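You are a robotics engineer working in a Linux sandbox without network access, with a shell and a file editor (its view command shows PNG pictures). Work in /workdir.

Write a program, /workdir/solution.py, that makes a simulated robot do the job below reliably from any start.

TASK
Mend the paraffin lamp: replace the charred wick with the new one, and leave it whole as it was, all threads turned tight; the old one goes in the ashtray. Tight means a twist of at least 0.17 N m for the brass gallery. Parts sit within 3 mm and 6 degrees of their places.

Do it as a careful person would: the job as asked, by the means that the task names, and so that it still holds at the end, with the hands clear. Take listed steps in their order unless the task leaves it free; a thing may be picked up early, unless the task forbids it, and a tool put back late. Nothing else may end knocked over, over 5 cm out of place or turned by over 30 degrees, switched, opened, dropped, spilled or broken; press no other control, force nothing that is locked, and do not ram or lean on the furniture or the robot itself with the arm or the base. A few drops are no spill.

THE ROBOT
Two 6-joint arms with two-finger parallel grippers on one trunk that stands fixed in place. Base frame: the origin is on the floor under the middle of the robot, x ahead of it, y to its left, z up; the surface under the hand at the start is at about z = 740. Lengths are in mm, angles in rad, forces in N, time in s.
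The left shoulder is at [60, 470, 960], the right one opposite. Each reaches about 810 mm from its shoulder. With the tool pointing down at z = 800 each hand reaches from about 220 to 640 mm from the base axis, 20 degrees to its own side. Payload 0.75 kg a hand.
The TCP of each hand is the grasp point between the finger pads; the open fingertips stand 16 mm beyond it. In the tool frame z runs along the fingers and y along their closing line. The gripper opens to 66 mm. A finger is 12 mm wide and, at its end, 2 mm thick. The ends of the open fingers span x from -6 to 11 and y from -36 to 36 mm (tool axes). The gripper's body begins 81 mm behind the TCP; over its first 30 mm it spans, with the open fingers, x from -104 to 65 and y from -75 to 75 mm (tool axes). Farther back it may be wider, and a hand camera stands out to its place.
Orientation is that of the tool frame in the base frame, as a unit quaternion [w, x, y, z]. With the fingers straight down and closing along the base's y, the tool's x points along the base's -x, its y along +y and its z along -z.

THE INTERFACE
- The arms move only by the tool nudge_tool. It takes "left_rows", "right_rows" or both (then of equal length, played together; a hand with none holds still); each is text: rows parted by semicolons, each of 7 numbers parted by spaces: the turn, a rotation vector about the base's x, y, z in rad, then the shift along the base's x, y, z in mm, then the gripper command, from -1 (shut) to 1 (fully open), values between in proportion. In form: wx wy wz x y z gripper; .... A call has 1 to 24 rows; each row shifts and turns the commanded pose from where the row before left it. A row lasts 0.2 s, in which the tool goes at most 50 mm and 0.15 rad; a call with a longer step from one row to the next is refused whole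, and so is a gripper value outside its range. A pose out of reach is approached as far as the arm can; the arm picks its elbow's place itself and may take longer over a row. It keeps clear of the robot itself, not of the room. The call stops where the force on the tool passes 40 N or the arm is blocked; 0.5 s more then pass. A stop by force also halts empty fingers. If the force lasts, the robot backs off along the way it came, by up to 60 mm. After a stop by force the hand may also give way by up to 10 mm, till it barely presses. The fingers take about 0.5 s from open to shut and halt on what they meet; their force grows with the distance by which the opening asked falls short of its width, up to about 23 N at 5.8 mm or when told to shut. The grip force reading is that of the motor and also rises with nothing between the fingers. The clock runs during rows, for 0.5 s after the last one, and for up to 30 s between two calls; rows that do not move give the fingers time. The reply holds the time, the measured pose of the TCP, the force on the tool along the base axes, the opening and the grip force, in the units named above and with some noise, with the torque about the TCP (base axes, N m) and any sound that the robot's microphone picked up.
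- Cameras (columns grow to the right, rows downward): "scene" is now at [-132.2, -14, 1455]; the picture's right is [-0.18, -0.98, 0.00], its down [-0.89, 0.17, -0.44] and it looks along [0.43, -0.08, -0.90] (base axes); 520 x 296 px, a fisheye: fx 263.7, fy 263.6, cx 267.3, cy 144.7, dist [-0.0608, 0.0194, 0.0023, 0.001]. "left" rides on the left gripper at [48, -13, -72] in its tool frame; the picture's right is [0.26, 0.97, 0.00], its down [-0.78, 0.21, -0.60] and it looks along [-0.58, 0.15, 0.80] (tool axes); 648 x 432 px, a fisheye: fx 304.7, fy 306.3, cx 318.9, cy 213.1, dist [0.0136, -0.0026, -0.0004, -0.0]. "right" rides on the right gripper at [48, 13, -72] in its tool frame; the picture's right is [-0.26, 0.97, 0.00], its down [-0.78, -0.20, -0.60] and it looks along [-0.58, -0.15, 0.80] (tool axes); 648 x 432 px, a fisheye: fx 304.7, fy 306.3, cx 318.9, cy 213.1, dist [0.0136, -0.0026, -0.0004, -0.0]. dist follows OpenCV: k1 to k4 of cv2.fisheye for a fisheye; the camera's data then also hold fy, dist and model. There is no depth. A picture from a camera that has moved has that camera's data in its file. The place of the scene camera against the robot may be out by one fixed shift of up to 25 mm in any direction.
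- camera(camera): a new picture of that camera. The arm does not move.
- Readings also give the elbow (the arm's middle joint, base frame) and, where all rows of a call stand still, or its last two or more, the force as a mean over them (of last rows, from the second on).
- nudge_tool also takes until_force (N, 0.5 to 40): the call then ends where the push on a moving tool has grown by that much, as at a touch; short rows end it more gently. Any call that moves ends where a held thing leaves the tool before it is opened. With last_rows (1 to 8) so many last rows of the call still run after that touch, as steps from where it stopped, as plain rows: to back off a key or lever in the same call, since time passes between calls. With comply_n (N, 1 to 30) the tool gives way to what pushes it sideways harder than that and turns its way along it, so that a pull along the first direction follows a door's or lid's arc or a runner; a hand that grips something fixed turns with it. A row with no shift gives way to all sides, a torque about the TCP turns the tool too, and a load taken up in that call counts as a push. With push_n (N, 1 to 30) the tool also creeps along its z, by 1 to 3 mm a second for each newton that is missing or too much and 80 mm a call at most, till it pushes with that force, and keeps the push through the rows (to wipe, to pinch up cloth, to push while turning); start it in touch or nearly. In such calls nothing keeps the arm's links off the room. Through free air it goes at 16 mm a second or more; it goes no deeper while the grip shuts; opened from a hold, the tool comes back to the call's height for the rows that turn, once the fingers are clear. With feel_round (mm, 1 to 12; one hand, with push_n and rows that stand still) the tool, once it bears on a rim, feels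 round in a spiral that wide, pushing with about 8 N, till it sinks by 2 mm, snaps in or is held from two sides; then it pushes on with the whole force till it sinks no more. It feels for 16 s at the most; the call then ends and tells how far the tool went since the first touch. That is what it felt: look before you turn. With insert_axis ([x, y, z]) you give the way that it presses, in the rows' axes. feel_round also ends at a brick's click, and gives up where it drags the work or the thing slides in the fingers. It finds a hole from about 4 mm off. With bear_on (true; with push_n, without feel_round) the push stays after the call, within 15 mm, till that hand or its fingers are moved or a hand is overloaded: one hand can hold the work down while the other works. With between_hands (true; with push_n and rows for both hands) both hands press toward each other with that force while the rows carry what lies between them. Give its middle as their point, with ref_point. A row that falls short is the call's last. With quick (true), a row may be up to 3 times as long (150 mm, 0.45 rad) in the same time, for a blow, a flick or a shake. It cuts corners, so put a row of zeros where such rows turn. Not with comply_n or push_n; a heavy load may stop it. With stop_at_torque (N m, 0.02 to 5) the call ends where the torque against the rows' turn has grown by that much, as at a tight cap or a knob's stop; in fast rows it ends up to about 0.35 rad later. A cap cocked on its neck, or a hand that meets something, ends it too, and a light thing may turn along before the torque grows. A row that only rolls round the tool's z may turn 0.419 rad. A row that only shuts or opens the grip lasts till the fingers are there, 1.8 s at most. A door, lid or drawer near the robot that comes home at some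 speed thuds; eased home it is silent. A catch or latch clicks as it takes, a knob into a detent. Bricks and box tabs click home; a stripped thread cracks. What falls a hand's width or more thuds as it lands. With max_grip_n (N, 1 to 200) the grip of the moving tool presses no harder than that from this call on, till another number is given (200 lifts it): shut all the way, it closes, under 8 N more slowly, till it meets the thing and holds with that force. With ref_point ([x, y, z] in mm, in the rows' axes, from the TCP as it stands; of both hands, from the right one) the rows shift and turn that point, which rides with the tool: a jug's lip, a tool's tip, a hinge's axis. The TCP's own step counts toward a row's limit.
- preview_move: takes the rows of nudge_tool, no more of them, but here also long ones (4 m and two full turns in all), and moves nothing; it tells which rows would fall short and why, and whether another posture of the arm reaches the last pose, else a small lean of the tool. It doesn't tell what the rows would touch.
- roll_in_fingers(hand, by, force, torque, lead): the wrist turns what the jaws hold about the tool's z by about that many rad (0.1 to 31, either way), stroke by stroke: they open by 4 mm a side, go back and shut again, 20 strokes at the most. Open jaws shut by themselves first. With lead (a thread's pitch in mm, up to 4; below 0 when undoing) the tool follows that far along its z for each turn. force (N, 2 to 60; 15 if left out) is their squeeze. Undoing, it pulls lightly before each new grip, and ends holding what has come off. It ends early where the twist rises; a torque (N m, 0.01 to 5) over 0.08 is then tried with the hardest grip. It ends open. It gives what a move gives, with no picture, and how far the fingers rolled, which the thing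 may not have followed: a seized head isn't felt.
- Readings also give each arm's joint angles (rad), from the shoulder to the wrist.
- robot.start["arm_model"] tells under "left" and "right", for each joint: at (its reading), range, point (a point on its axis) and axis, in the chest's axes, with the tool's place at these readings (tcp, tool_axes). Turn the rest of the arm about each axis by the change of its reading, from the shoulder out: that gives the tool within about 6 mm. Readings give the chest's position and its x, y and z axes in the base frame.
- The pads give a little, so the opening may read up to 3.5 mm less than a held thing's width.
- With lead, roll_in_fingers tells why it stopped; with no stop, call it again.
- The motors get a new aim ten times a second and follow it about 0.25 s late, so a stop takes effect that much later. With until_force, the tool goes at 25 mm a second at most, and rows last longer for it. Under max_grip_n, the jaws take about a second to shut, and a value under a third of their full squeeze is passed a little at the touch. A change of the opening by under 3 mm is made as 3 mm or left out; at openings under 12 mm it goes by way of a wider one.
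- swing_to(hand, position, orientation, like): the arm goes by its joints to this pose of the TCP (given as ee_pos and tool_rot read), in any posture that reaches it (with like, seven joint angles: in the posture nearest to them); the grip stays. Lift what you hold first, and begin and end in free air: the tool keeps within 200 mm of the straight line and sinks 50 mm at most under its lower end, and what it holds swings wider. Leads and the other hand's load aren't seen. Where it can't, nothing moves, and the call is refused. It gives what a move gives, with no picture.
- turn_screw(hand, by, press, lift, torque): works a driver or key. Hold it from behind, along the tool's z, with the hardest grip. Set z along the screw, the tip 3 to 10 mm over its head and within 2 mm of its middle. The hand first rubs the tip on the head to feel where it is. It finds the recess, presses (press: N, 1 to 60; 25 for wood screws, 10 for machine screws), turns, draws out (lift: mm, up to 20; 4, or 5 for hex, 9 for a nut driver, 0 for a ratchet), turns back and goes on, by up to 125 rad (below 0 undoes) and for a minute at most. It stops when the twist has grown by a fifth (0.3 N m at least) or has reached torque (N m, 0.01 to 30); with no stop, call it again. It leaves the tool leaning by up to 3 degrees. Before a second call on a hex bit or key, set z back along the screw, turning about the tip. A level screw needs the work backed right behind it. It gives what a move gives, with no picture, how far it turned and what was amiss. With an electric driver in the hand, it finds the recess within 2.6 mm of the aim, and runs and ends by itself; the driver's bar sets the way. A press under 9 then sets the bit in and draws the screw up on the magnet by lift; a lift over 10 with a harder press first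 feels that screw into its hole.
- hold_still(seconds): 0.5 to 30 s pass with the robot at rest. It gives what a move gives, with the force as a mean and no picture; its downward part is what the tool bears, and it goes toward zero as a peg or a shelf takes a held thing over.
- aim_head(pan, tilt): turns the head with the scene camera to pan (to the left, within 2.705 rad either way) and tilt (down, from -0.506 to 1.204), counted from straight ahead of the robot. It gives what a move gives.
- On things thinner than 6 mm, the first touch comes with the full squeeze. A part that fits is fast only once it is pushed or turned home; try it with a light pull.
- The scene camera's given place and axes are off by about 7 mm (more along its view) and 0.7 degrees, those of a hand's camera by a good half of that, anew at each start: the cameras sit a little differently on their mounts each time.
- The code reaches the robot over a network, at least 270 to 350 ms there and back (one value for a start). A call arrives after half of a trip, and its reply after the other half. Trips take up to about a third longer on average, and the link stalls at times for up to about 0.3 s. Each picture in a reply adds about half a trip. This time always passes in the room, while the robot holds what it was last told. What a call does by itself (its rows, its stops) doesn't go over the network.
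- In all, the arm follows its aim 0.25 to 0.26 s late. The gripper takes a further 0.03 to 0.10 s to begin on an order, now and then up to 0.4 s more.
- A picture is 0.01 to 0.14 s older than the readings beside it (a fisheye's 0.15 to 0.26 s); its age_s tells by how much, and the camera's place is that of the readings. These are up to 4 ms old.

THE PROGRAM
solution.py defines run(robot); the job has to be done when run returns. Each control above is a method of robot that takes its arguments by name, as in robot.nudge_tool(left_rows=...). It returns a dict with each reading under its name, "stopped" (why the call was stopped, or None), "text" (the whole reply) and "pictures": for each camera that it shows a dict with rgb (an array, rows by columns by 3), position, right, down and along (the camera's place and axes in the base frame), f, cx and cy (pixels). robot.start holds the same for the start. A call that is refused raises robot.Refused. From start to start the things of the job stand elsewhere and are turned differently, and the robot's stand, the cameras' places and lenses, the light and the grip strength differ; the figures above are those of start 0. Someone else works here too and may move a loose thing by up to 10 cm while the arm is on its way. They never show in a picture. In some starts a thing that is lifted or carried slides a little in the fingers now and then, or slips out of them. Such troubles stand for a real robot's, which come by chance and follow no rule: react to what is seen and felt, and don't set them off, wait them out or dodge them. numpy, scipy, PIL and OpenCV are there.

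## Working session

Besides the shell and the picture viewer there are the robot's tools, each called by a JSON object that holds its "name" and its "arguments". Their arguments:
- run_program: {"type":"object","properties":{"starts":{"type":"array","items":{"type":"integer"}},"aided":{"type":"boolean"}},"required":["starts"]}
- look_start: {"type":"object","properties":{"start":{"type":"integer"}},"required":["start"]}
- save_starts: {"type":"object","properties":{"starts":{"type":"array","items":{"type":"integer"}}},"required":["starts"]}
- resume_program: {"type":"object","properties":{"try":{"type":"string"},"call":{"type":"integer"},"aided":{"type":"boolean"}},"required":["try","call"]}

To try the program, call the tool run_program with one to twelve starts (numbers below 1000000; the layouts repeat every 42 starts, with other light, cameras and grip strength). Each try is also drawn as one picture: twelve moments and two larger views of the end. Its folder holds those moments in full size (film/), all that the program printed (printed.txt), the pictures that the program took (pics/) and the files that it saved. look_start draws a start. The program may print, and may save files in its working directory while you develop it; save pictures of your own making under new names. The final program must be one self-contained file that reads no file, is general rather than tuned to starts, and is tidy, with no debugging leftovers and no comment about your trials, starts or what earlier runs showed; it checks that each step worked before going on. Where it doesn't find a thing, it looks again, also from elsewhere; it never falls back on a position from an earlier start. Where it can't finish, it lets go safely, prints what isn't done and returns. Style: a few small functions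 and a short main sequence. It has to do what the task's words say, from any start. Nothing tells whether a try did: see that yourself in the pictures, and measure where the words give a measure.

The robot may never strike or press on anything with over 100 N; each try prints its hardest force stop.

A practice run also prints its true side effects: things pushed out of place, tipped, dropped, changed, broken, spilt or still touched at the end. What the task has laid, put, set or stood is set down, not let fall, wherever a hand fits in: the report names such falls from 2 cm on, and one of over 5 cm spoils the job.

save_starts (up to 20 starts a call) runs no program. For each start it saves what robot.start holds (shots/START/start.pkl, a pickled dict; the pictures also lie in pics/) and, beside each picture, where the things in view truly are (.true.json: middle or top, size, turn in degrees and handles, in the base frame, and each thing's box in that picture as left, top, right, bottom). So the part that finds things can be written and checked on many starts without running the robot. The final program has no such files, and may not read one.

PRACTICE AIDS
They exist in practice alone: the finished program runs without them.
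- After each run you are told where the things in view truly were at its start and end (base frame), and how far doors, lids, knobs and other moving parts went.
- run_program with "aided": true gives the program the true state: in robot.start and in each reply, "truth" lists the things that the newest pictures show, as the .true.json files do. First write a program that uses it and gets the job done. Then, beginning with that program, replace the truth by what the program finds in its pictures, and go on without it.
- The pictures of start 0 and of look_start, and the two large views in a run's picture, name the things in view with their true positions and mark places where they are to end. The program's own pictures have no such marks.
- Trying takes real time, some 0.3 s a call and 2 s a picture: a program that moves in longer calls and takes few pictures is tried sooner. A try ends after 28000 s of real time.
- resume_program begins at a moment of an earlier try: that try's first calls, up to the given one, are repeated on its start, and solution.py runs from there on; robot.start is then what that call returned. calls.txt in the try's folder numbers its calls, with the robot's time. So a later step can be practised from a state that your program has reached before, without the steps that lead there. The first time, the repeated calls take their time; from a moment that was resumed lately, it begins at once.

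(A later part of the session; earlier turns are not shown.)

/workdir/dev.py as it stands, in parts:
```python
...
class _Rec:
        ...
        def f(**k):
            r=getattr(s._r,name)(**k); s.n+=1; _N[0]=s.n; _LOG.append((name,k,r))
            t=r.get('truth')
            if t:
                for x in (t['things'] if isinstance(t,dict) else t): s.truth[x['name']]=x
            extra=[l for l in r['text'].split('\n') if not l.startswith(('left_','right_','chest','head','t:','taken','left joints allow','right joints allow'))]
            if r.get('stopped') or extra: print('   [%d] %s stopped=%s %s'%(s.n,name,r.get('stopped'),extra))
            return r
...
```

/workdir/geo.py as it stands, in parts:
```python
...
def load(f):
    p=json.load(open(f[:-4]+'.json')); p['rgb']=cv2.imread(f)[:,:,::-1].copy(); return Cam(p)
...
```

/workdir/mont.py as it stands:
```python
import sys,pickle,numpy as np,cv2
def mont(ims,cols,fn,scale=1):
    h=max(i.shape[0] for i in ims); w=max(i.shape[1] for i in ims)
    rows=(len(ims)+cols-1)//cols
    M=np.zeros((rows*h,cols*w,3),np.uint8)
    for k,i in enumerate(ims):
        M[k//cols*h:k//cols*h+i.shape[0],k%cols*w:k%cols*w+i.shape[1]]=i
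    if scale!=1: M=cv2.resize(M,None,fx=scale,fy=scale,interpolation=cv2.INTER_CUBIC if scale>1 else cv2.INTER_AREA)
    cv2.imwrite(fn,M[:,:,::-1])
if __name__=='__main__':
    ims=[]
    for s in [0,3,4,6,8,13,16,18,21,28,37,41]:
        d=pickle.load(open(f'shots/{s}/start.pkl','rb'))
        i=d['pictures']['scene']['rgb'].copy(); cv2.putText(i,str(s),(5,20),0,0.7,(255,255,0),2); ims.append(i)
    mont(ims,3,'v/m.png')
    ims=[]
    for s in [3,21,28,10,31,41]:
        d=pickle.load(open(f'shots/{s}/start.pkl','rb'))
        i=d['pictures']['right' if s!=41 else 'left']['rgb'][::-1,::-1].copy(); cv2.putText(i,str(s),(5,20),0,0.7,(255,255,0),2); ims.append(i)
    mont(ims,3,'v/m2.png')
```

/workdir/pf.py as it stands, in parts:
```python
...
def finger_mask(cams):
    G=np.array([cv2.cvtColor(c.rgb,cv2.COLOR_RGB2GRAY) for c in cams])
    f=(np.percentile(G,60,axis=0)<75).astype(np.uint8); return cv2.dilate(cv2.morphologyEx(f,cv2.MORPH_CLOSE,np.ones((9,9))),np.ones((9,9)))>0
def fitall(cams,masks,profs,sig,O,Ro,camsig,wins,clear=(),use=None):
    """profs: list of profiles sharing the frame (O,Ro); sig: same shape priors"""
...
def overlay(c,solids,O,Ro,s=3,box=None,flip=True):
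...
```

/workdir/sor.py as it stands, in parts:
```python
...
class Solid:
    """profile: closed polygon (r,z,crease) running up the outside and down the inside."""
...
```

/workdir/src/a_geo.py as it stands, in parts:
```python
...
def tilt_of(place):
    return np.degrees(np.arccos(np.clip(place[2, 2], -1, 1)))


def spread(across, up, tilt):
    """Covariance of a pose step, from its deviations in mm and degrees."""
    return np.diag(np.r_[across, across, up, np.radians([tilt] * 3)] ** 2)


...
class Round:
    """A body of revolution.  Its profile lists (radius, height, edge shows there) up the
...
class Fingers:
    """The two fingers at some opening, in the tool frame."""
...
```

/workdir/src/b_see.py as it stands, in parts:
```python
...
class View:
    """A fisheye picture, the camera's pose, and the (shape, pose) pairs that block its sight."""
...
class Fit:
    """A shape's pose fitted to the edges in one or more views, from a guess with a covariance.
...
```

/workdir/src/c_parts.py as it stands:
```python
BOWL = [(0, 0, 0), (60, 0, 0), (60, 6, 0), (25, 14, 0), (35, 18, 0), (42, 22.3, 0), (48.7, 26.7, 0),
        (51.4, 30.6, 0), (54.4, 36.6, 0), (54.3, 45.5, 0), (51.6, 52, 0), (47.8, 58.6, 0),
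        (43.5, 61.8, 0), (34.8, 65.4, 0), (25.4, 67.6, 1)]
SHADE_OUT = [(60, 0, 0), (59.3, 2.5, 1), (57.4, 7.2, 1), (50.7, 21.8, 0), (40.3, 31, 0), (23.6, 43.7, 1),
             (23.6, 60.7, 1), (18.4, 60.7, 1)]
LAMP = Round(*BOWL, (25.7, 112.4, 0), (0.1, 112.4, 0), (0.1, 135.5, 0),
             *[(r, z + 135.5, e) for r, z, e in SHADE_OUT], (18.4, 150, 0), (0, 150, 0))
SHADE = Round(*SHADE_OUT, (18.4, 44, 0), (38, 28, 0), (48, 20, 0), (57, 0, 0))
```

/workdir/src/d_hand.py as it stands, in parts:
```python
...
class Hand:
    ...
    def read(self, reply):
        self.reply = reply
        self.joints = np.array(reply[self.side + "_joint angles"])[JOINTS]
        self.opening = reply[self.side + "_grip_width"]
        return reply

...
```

```bash
cd /workdir; cat pf.py; cat t5.py; cat sor.py; cat fits.py; cat sh.py; ls runs/008_start0; cat shots/0/pics/*scene.true.json | head -120
```

```text
from sor import *
from mont import mont
def finger_mask(cams):
    G=np.array([cv2.cvtColor(c.rgb,cv2.COLOR_RGB2GRAY) for c in cams])
    f=(np.percentile(G,60,axis=0)<75).astype(np.uint8); return cv2.dilate(cv2.morphologyEx(f,cv2.MORPH_CLOSE,np.ones((9,9))),np.ones((9,9)))>0
def fitall(cams,masks,profs,sig,O,Ro,camsig,wins,clear=(),use=None):
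    """profs: list of profiles sharing the frame (O,Ro); sig: same shape priors"""
    I=[prep(c.rgb) for c in cams]; profs=[np.array(p,float) for p in profs]; P0=[p.copy() for p in profs]
    off=np.cumsum([0]+[2*len(p) for p in profs]); nP=off[-1]; n=len(cams); N=nP+7+6*n
    acc=np.zeros(N); pri=np.r_[np.concatenate([np.ravel(s) for s in sig]),[20]*3,.1,.1,1e-6,1e-6,np.ravel(camsig)]
    for w in wins:
        S=[Solid(p,k in clear) for k,p in enumerate(profs)]; H=np.diag(1/pri**2); g=-acc/pri**2; res=[]
        for ci,c in enumerate(cams):
            eye=(c.p-O)@Ro
            for k,s in enumerate(S):
                if use and k not in use[ci]: continue
                X,T,o=s.outline(eye,2); v=~np.any([q.hides(X,eye) for j,q in enumerate(S) if not q.clear and (not use or j in use[ci])],0)
                X,T,o=X[v],T[v],o[v]; W=X@Ro.T+O; uv,nr,L=normals(c,W,T@Ro.T)
                ok=(uv>4).all(1)&(uv<[643,427]).all(1); ok[ok]=~masks[ci][uv[ok,1].astype(int),uv[ok,0].astype(int)]
                if ok.sum()<5: continue
                X,W,o,uv,nr,L=X[ok],W[ok],o[ok],uv[ok],nr[ok],L[ok]
                d,a=peaks(*lines(I[ci],uv,nr,w*2),w)
                G=np.stack([((c.proj(W+e*.01)-uv)*nr).sum(1)/.01 for e in np.eye(3)],1)
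                J=np.zeros((len(X),N)); i=o[:,0].astype(int); j=(i+1)%len(s.P); Go=G@Ro; gr=Go[:,0]*np.cos(o[:,2])+Go[:,1]*np.sin(o[:,2]); r=np.arange(len(X))
                for idx,sh in((i,1-o[:,1]),(j,o[:,1])):
                    J[r,off[k]+2*idx]+=gr*sh; J[r,off[k]+2*idx+1]+=Go[:,2]*sh
                J[:,nP:nP+3]=G; J[:,nP+3:nP+6]=np.cross(W-O,G); b=nP+7+6*ci
                J[:,b:b+3]=-G; J[:,b+3:b+6]=-np.cross(W-c.p,G)
                wt=np.clip(a/12,0,1)**2/(1+(d/(w*.5))**2)**2/(.5*w)**2*np.minimum(L,1)
                H+=J.T@(J*wt[:,None]); g+=J.T@(wt*d); res+=list(np.abs(d[a>12]))
        x=np.linalg.solve(H,g); acc+=x
        for k,p in enumerate(profs): p[:,:2]+=x[off[k]:off[k+1]].reshape(-1,2)
        O=O+x[nP:nP+3]; Ro=rv(x[nP+3:nP+6])@Ro
        for ci,c in enumerate(cams): b=nP+7+6*ci; c.p=c.p+x[b:b+3]; c.R=rv(x[b+3:b+6])@c.R
    print('median',np.median(res),len(res))
    return profs,O,Ro
def overlay(c,solids,O,Ro,s=3,box=None,flip=True):
    im=cv2.resize(c.rgb,None,fx=s,fy=s,interpolation=cv2.INTER_CUBIC); eye=(c.p-O)@Ro; U=[]
    for q in solids:
        X,T,o=q.outline(eye,2); v=~np.any([k.hides(X,eye) for k in solids if not k.clear]+[np.zeros(len(X),bool)],0)
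        for u in c.proj(X[v]@Ro.T+O): cv2.circle(im,tuple(np.round((u+.5)*s-.5).astype(int)),1,(0,255,255),-1); U.append(u)
    U=np.array(U); a=np.maximum(U.min(0)-10,0).astype(int)*s; b=(U.max(0)+10).astype(int)*s
    im=im[a[1]:b[1],a[0]:b[0]]
    return im[::-1,::-1] if flip else im
from pf import *
import sys
FONT=[(0,0,0),(60,0,1),(60,5,1),(25,14,0),(35,18,0),(42,22,0),(47,26,0),(51,32,0),(53,38,0),(53,46,0),(51,52,0),(47,58,0),(42,62,0),(35,66,0),(25,69,1),(25,113,1),(0,113,0)]
SHADE=[(60,136,1),(59.5,138,1),(58,143,1),(55,154,0),(43,169,0),(24,182,1),(24,196,1),(19.5,196,1),(19.5,180,0),(56,136,0)]
sF=np.full((len(FONT),2),1.5); sF[0]=sF[-1]=1e-3; sF[1]=[1.5,1e-3]; sF[3]=1e-3
sS=np.full((len(SHADE),2),1.5); sS[-2:]=1e-3
for run in sys.argv[1:]:
    st,out,pics=pickle.load(open(run+'/d.pkl','rb')); p,R,_,cnt=pickle.load(open(run+'/ba.pkl','rb'))
    cams=[Cam(q) for r,q in pics]
    for c,a,b in zip(cams,p,R): c.p,c.R=a,b
    m=finger_mask(cams); M=[m]*len(cams)
    cs=np.array([[1e-3]*3+[1e-6]*3]*len(cams))
    good=[i for i in range(len(cams)) if cnt[i]>150]
    _,O,Ro=fitall([cams[i] for i in good],M,[FONT,SHADE],[sF*1e-3,sS*1e-3],np.array([420,130,749.]),np.eye(3),cs[good],[12,12,10,8,8,6,6,4,4,3,3])
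    cs=np.array([[.2]*3+[.0005]*3 if k>150 else [3]*3+[.01]*3 for k in cnt])
    _,O,Ro=fitall(cams,M,[FONT,SHADE],[sF*1e-3,sS*1e-3],O,Ro,cs,[6,4,4,3,3])
    P,O,Ro=fitall(cams,M,[FONT,SHADE],[sF,sS],O,Ro,cs,[3,3,2,2,2,1.5,1.5,1,1,1,1])
    print(O,np.degrees(lg(Ro))); print([[(round(float(a),1),round(float(b),1)) for a,b,_ in q] for q in P])
    pickle.dump(([c.p for c in cams],[c.R for c in cams],O,Ro,P),open(run+'/pf.pkl','wb'))
    if run==sys.argv[1]: mont([overlay(cams[i],[Solid(q) for q in P],O,Ro) for i in [4,6,12,14]],4,'v/a.png',.75)
from geo import *
from scipy.ndimage import map_coordinates
class Solid:
    """profile: closed polygon (r,z,crease) running up the outside and down the inside."""
    def __init__(s,prof,clear=False):
        s.P=np.array(prof,float); s.clear=clear
        s.z0=s.P[:,1].min()-2; H=int((s.P[:,1].max()+2-s.z0)*4); W=int(s.P[:,0].max()*4+8)
        g=np.zeros((H,W),np.uint8); cv2.fillPoly(g,[np.round((s.P[:,:2]-[0,s.z0])*4).astype(np.int32)],1)
        s.grid=cv2.erode(g,np.ones((5,5),np.uint8),borderType=cv2.BORDER_REPLICATE)>0
    def hides(s,X,eye):
        d=eye-X; L=np.linalg.norm(d,axis=1,keepdims=True); t=np.arange(1,160,.8)
        Q=X[:,None]+(d/L)[:,None]*t[None,:,None]
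        i=np.clip(np.round((Q[...,2]-s.z0)*4).astype(int),0,s.grid.shape[0]-1); j=np.clip(np.round(np.hypot(Q[...,0],Q[...,1])*4).astype(int),0,s.grid.shape[1]-1)
        return (s.grid[i,j]&(t<L)).any(1)
    def outline(s,eye,step=2.5):
        """points, tangents, and (vertex, share of the next vertex, azimuth)"""
        P=s.P; Nx=np.roll(P,-1,0); d=(Nx-P)[:,:2]; L=np.linalg.norm(d,axis=1)+1e-9; n=np.c_[d[:,1],-d[:,0]]/L[:,None]
        rho=np.hypot(eye[0],eye[1]); a0=np.arctan2(eye[1],eye[0]); out=[]
        for i,(r,z,c) in enumerate(P):
            if r>0:
                a=a0+np.linspace(0,2*np.pi,int(2*np.pi*r/step)+4,endpoint=False)
                face=[n[k,0]*(rho*np.cos(a-a0)-r)+n[k,1]*(eye[2]-z)>0 for k in(i-1,i)]
                keep=(face[0]!=face[1])|((c>0)&(face[0]|face[1])) if not s.clear else np.full(len(a),c>0)
                if c>=0: out+=[(i,0,x,0) for x in a[keep]]
            if abs(n[i,0])>1e-3 and rho>1e-3:
                cs=(r-n[i,1]*(eye[2]-z)/n[i,0])/rho
                if abs(cs)<1 and r+Nx[i,0]>0 and (n[i,0]>0 or not s.clear):
                    m=int(L[i]/step+.5)
                    out+=[(i,(k+.5)/m,a0+sg*np.arccos(cs),1) for sg in(-1,1) for k in range(m)]
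        o=np.array(out); i=o[:,0].astype(int); c,sn=np.cos(o[:,2]),np.sin(o[:,2])
        rz=P[i,:2]+d[i]*o[:,1:2]; X=np.c_[rz[:,0]*c,rz[:,0]*sn,rz[:,1]]
        T=np.where(o[:,3:4]>0,np.c_[d[i,0]*c,d[i,0]*sn,d[i,1]]/L[i,None],np.c_[-sn,c,0*c])
        return X,T,o
def prep(rgb,sig=.7):
    f=np.sqrt(rgb.astype(np.float32)+4)*16
    return cv2.GaussianBlur(f,(0,0),sig)
def lines(I,uv,nrm,w,ds=.5):
    s=np.arange(-w-1,w+1.01,ds); t=np.c_[-nrm[:,1],nrm[:,0]]; v=0
    for k in(-1,0,1):
        Q=(uv[:,None]+nrm[:,None]*s[None,:,None]+k*t[:,None]).astype(np.float32)
        v=v+cv2.remap(I,Q[...,0],Q[...,1],cv2.INTER_LINEAR,borderMode=cv2.BORDER_REPLICATE)/3
    g=v[:,2:]-v[:,:-2]; m=g.mean(2,keepdims=True)
    return s[1:-1],np.sqrt((m[...,0]**2)+2*((g-m)**2).sum(2))
def peaks(s,g,sig):
    pk=(g[:,1:-1]>=g[:,:-2])&(g[:,1:-1]>g[:,2:])
    sc=pk*np.sqrt(g[:,1:-1])*np.exp(-.5*(s[1:-1]/sig)**2); k=sc.argmax(1)+1; i=np.arange(len(g))
    a,b,c=g[i,k-1],g[i,k],g[i,k+1]
    off=s[k]+.5*(a-c)/np.minimum(a-2*b+c,-1e-6)*(s[1]-s[0])
    return off,np.where(sc.max(1)>0,b,0)
def normals(cam,X,T):
    uv=cam.proj(X); t=cam.proj(X+T*.05)-uv; L=np.linalg.norm(t,axis=1,keepdims=True)+1e-9; t/=L
    return uv,np.c_[t[:,1],-t[:,0]],L[:,0]/.05
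import sys,pickle,cv2,numpy as np
from mont import mont
S=pickle.load(open(sys.argv[1]+'/shots.pkl','rb')); sel=sys.argv[2] if len(sys.argv)>2 else ''
if ':' in sel: a,b=map(int,sel.split(':')); S=[s for s in S if a<=int(s[0].split()[0])<=b]
elif sel: S=[s for s in S if any(x in s[0] for x in sel.split(','))]
mont([cv2.imdecode(b,1)[:,:,::-1] for t,b in S][:20],min(5,len(S)),'v/a.png',float(sys.argv[3]) if len(sys.argv)>3 else .8); print(len(S))
import sys,cv2,numpy as np
from mont import mont
# usage: sh.py out cols scale files...
ims=[]
for f in sys.argv[4:]:
    i=cv2.imread(f)[:,:,::-1]
    if 'scene' not in f and 'film' not in f: i=i[::-1,::-1]
    i=i.copy(); cv2.putText(i,f.split('/')[-1][:-4],(5,15),0,0.5,(0,255,255),1); ims.append(i)
mont(ims,int(sys.argv[2]),sys.argv[1],float(sys.argv[3]))
calls.txt
film
film.png
pics
printed.txt
shots.pkl
solution.py
views.pkl
{"time_s": 0.0, "things": [{"name": "wick", "centre": [300.0, 82.0, 769.0], "size": [25.0, 25.0, 41.0], "yaw": 95.0, "tilt": 0, "foot_top_z": [749.0, 790.0], "box": [206, 114, 213, 124]}, {"name": "glass chimney", "centre": [420.0, 130.0, 903.0], "size": [55.0, 55.0, 110.0], "yaw": -90.0, "tilt": 0, "foot_top_z": [848.0, 958.0], "box": [175, 50, 187, 62]}, {"name": "opal shade", "centre": [420.0, 130.0, 915.0], "size": [120.0, 117.0, 60.0], "yaw": -90.0, "tilt": 0, "foot_top_z": [885.0, 945.0], "box": [167, 50, 206, 86]}, {"name": "brass gallery", "centre": [420.0, 130.0, 843.0], "size": [50.0, 50.0, 37.0], "yaw": -90.0, "tilt": 0, "foot_top_z": [825.0, 862.0], "box": [184, 80, 198, 89]}, {"name": "dish", "top": [330.0, -130.0, 753.0], "size": [94.0, 94.0], "yaw": -90.0}, {"name": "ashtray", "centre": [330.0, -130.0, 758.0], "size": [100.0, 100.0, 18.0], "yaw": -90.0, "tilt": 0, "foot_top_z": [749.0, 767.0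], "box": [257, 88, 291, 118]}, {"name": "lamp font", "centre": [420.0, 130.0, 795.0], "size": [120.0, 120.0, 92.0], "yaw": -90.0, "tilt": 0, "foot_top_z": [749.0, 841.0], "box": [176, 76, 212, 110]}, {"name": "lamp board", "centre": [400.0, 130.0, 756.0], "size": [800.0, 300.0, 33.0], "yaw": -90.0, "tilt": 0, "foot_top_z": [740.0, 773.0], "box": [95, 55, 320, 162]}]}
```

```bash
cd /workdir; cat > t11.py <<'E'
import pickle,cv2,numpy as np
lamp,out=pickle.load(open('runs/008_start0/views.pkl','rb'))
ims=[o[0]['rgb'][::-1,::-1,::-1] for o in out]
m=np.vstack([np.hstack(ims[i:i+2]) for i in (0,2,4)])
cv2.imwrite('v/a.png',m)
E
python3 t11.py
```

```text
(no output)
```

View /workdir/v/a.png

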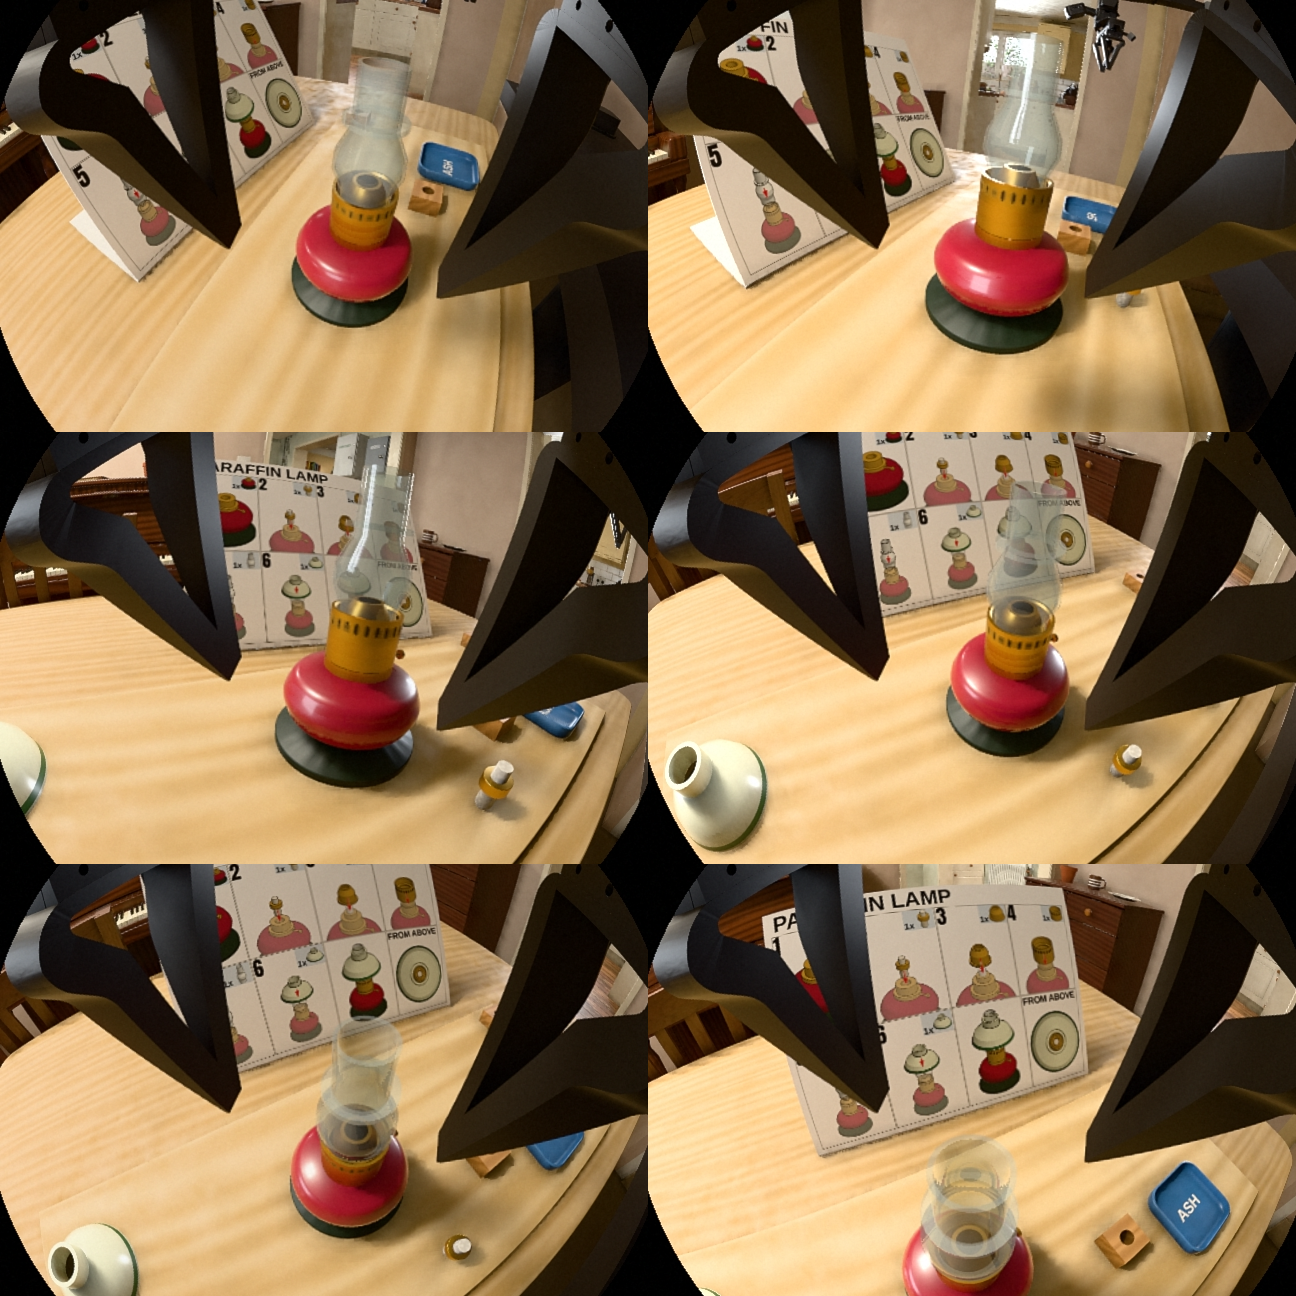

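```bash
cd /workdir; cat > t11.py <<'E'
import pickle,cv2,numpy as np
lamp,out=pickle.load(open('runs/008_start0/views.pkl','rb'))
ims=[o[0]['rgb'][::-1,::-1,::-1] for o in out]
cr=[ims[0][40:260,310:430],ims[1][20:260,310:430],ims[2][20:260,310:430],ims[4][140:340,300:420]]
cr=[cv2.resize(np.ascontiguousarray(c),None,fx=3.6,fy=3.6,interpolation=cv2.INTER_CUBIC) for c in cr]
H=max(c.shape[0] for c in cr)
cv2.imwrite('v/a.png',np.hstack([np.pad(c,((0,H-c.shape[0]),(0,0),(0,0))) for c in cr]))
E
python3 t11.py
```

```text
(no output)
```

View /workdir/v/a.png

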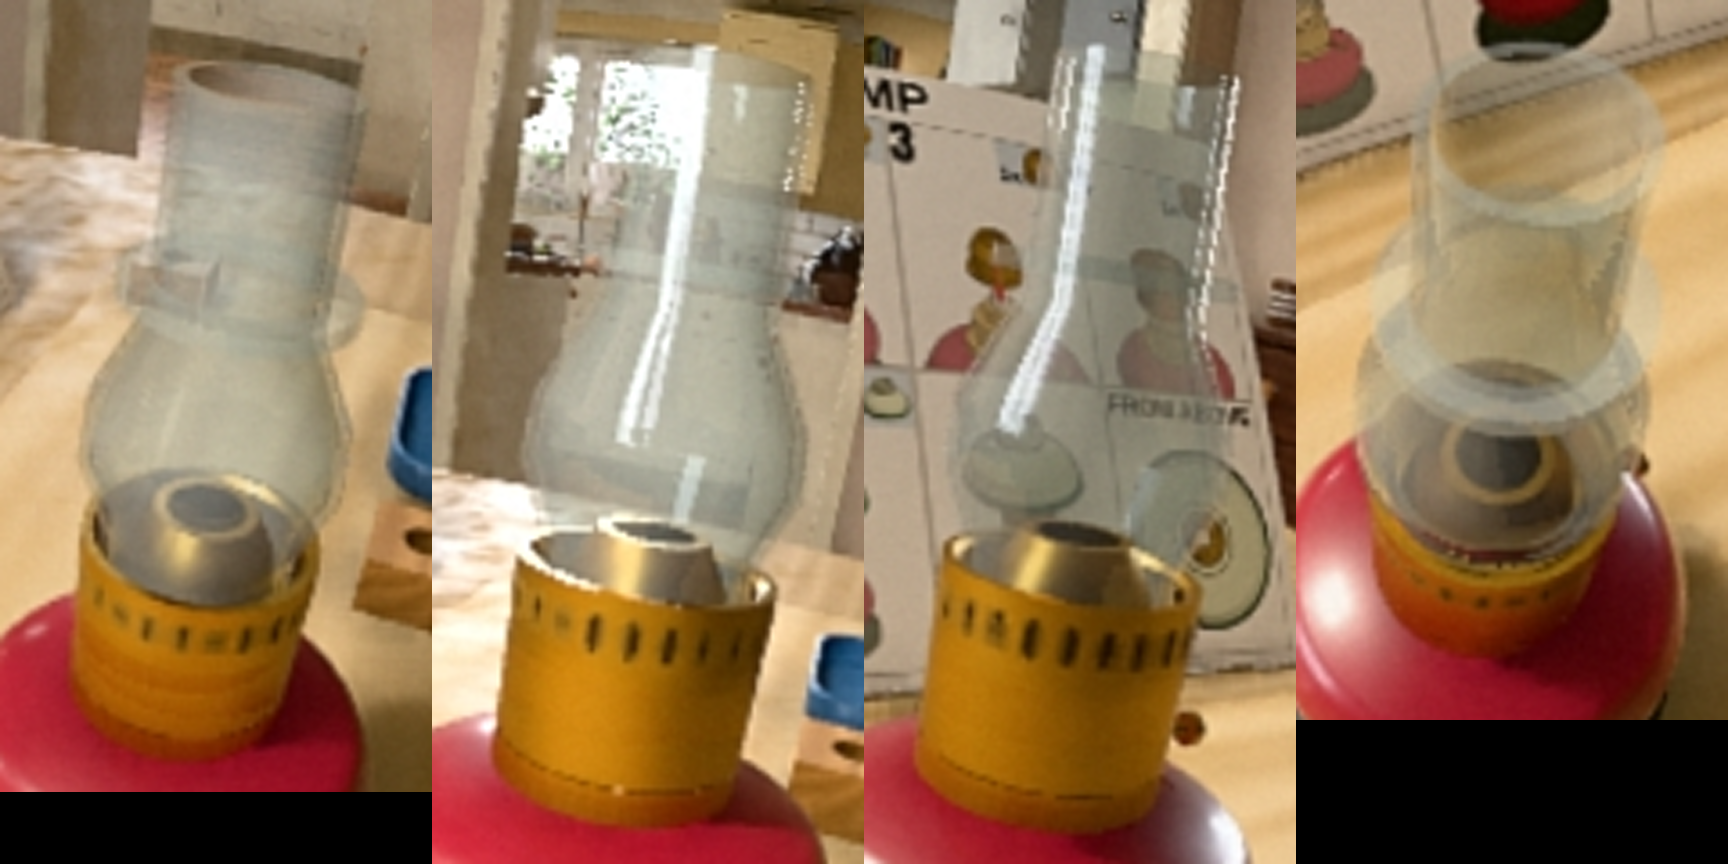

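```bash
cd /workdir; sed -n 1,60p geo.py; cat mont.py
```

```text
import numpy as np, cv2, json, pickle
from scipy.spatial.transform import Rotation as Rot
np.set_printoptions(precision=2,suppress=True,linewidth=200)
def qR(q): return Rot.from_quat([q[1],q[2],q[3],q[0]]).as_matrix()
def rv(v): return Rot.from_rotvec(v).as_matrix()
def lg(R): return Rot.from_matrix(R).as_rotvec()
class Cam:
    def __init__(s,p):
        s.p=np.array(p['position'],float); R=np.array([p['right'],p['down'],p['along']],float).T
        u,_,vt=np.linalg.svd(R); s.R=u@vt
        s.f=np.array([p['f'],p['fy']]); s.c=np.array([p['cx'],p['cy']]); s.k=np.array(p['dist']); s.rgb=p.get('rgb')
    def pc(s,X):
        r=np.hypot(X[...,0],X[...,1])+1e-12; t=np.arctan2(r,X[...,2]); t2=t*t; k=s.k
        td=t*(1+t2*(k[0]+t2*(k[1]+t2*(k[2]+t2*k[3]))))
        return X[...,:2]*(td/r)[...,None]*s.f+s.c
    def proj(s,P): return s.pc((np.asarray(P,float)-s.p)@s.R)
    def rayc(s,uv):
        d=(np.asarray(uv,float)-s.c)/s.f; td=np.linalg.norm(d,axis=-1)+1e-12; t=td.copy(); k=s.k
        for _ in range(8):
            t2=t*t; t=td/(1+t2*(k[0]+t2*(k[1]+t2*(k[2]+t2*k[3]))))
        return np.concatenate([d*(np.sin(t)/td)[...,None],np.cos(t)[...,None]],-1)
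    def ray(s,uv): return s.rayc(uv)@s.R.T
    def onz(s,uv,z):
        d=s.ray(uv); return s.p+d*((z-s.p[2])/d[...,2])[...,None]
def load(f):
    p=json.load(open(f[:-4]+'.json')); p['rgb']=cv2.imread(f)[:,:,::-1].copy(); return Cam(p)
def circ(c,r,n=120):
    a=np.linspace(0,2*np.pi,n); return np.array(c)+np.stack([r*np.cos(a),r*np.sin(a),0*a],1)
def draw(im,uv,col=(0,255,255),s=1):
    cv2.polylines(im,[np.round(((uv+.5)*s-.5)*16).astype(np.int32)],False,col,1,cv2.LINE_AA,4)
class Arm:
    def __init__(s,m):
        k=[0,1,3,4,5,6]
        s.at=np.array(m['at'])[k]; s.P=np.array(m['point'])[k]+[0,0,960.]; s.A=np.array(m['axis'])[k]; s.A/=np.linalg.norm(s.A,axis=1)[:,None]
        s.tcp=np.array(m['tcp'])+[0,0,960.]; u,_,vt=np.linalg.svd(np.array(m['tool_axes']).T); s.R0=u@vt
    def fk(s,q,jac=False):
        R=np.eye(3); t=np.zeros(3); ax=[];pt=[]
        for i in range(6):
            a=R@s.A[i]; p=R@s.P[i]+t; ax.append(a); pt.append(p)
            D=rv(a*(q[i]-s.at[i])); R=D@R; t=D@(t-p)+p
        p=R@s.tcp+t
        if jac: 
            ax=np.array(ax); pt=np.array(pt)
            return p,R@s.R0,np.concatenate([np.cross(ax,p-pt),ax],1).T,ax,pt
        return p,R@s.R0
    def ik(s,p,R,q):
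        q=np.array(q,float)
        for _ in range(30):
            p0,R0,J,_,_=s.fk(q,True); e=np.r_[p-p0,lg(R@R0.T)]
            q+=np.linalg.solve(J,e)
            if np.abs(e).max()<1e-6:break
        return q
def qq(r,h='left'): return np.array(r[h+'_joint angles'])[[0,1,3,4,5,6]]
import sys,pickle,numpy as np,cv2
def mont(ims,cols,fn,scale=1):
    h=max(i.shape[0] for i in ims); w=max(i.shape[1] for i in ims)
    rows=(len(ims)+cols-1)//cols
    M=np.zeros((rows*h,cols*w,3),np.uint8)
    for k,i in enumerate(ims):
        M[k//cols*h:k//cols*h+i.shape[0],k%cols*w:k%cols*w+i.shape[1]]=i
    if scale!=1: M=cv2.resize(M,None,fx=scale,fy=scale,interpolation=cv2.INTER_CUBIC if scale>1 else cv2.INTER_AREA)
    cv2.imwrite(fn,M[:,:,::-1])
if __name__=='__main__':
    ims=[]
    for s in [0,3,4,6,8,13,16,18,21,28,37,41]:
        d=pickle.load(open(f'shots/{s}/start.pkl','rb'))
        i=d['pictures']['scene']['rgb'].copy(); cv2.putText(i,str(s),(5,20),0,0.7,(255,255,0),2); ims.append(i)
    mont(ims,3,'v/m.png')
    ims=[]
    for s in [3,21,28,10,31,41]:
        d=pickle.load(open(f'shots/{s}/start.pkl','rb'))
        i=d['pictures']['right' if s!=41 else 'left']['rgb'][::-1,::-1].copy(); cv2.putText(i,str(s),(5,20),0,0.7,(255,255,0),2); ims.append(i)
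    mont(ims,3,'v/m2.png')
```

```bash
cd /workdir; cat > t12.py <<'E'
from pf import *
exec(open('src/a_geo.py').read()); exec(open('src/b_see.py').read()); exec(open('src/c_parts.py').read())
lamp,out=pickle.load(open('runs/008_start0/views.pkl','rb'))
FONT=Round(*BOWL,(25.3,76,1),(25.3,113,1),(23.5,113,1),(23.5,100,0),(0,100,0))
cams=[];M=[]
for p,c,t,o in out:
    v=View(p,c,[(Fingers(o),t)]); f=Fit([v],FONT,lamp,spread(2,2,.3)); print(f.place[:3,3]-lamp[:3,3],tilt_of(f.place),f.support)
    c=inv(f.place)@c; k=Cam(p); k.p=c[:3,3]; k.R=c[:3,:3]; cams.append(k)
M=[finger_mask(cams)]*6
F=[(0,0,0),(60,0,0),(60,6,0),(25,14,0),(35,18,0),(42,22.3,0),(48.7,26.7,0),(51.4,30.6,0),(54.4,36.6,0),(54.3,45.5,0),(51.6,52,0),(47.8,58.6,0),(43.5,61.8,0),(34.8,65.4,0),(25.4,67.6,1),(25.3,76,1),(25.3,113,1),(23.5,113,1),(23.5,100,0),(0,100,0)]
sF=np.full((len(F),2),.01); sF[14:18]=1
C=[(21.5,99,0),(21.5,113,0),(24.5,122,0),(27,132,0),(27.3,140,0),(24.5,152,0),(20,163,0),(17.5,173,0),(23,174,1),(23,177,1),(17,177,0),(17,209,1),(14.5,209,1),(14.5,175,0),(25,135,0),(19,99,0)]
sC=np.full((len(C),2),1.); sC[:8,1]=.01; sC[0]=sC[-3:]=.01; sC[8:12]=2
K=[(19,92,0),(19,100,0),(17,106,0),(10,119,1),(7.5,119,1),(7.5,110,0),(0.1,110,0),(0.1,92,0)]
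sK=np.full((len(K),2),.01); sK[1:5]=1
cs=np.array([[.3]*3+[.001]*3]*6)
P,O,Ro=fitall(cams,M,[F,C,K],[sF,sC,sK],np.zeros(3),np.eye(3),cs,[3,3,2,2,2,1.5,1.5,1,1],clear=(1,))
print(O,np.degrees(lg(Ro))); 
for q in P: print([(round(float(a),1),round(float(b),1),int(e)) for a,b,e in q])
mont([overlay(c,[Solid(P[0]),Solid(P[1],True),Solid(P[2])],O,Ro) for c in cams],3,'v/a.png',.9)
E
python3 t12.py
```

```text
[-0.15 -0.28 -0.03] 0.07614895100374149 0.6935840303682855
[-0.7  -0.63  0.04] 0.21423312057770635 0.7234917325057538
[0.44 0.33 0.76] 0.20958851950192742 0.7288741110848073
[-0.31 -0.65  0.35] 0.11139340340811846 0.6806093112327068
[-1.22  0.32  0.66] 0.217100158478249 0.5643841893276833
[-2.02  0.2   1.16] 0.21909636891665024 0.46325921877474313
median 0.3106190487742424 2476
[ 0.01 -0.08  0.03] [-0.19  0.06 -0.  ]
[(0.0, 0.0, 0), (60.0, -0.0, 0), (60.0, 6.0, 0), (25.0, 14.0, 0), (35.0, 18.0, 0), (42.0, 22.3, 0), (48.7, 26.7, 0), (51.4, 30.6, 0), (54.4, 36.6, 0), (54.3, 45.5, 0), (51.6, 52.0, 0), (47.8, 58.6, 0), (43.5, 61.8, 0), (34.8, 65.4, 0), (25.4, 67.9, 1), (25.7, 76.4, 1), (25.7, 112.9, 1), (23.8, 112.7, 1), (23.5, 100.0, 0), (0.0, 100.0, 0)]
[(21.5, 99.0, 0), (21.4, 113.0, 0), (24.4, 122.0, 0), (27.3, 132.0, 0), (27.8, 140.0, 0), (23.5, 152.0, 0), (19.0, 163.0, 0), (17.0, 173.0, 0), (22.9, 172.4, 1), (23.4, 176.5, 1), (17.1, 176.8, 0), (16.6, 209.5, 1), (14.2, 209.8, 1), (14.5, 175.0, 0), (25.0, 135.0, 0), (19.0, 99.0, 0)]
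[(19.0, 92.0, 0), (19.1, 100.1, 0), (17.5, 106.6, 0), (8.4, 119.4, 1), (8.2, 119.5, 1), (7.5, 110.0, 0), (0.1, 110.0, 0), (0.1, 92.0, 0)]
```

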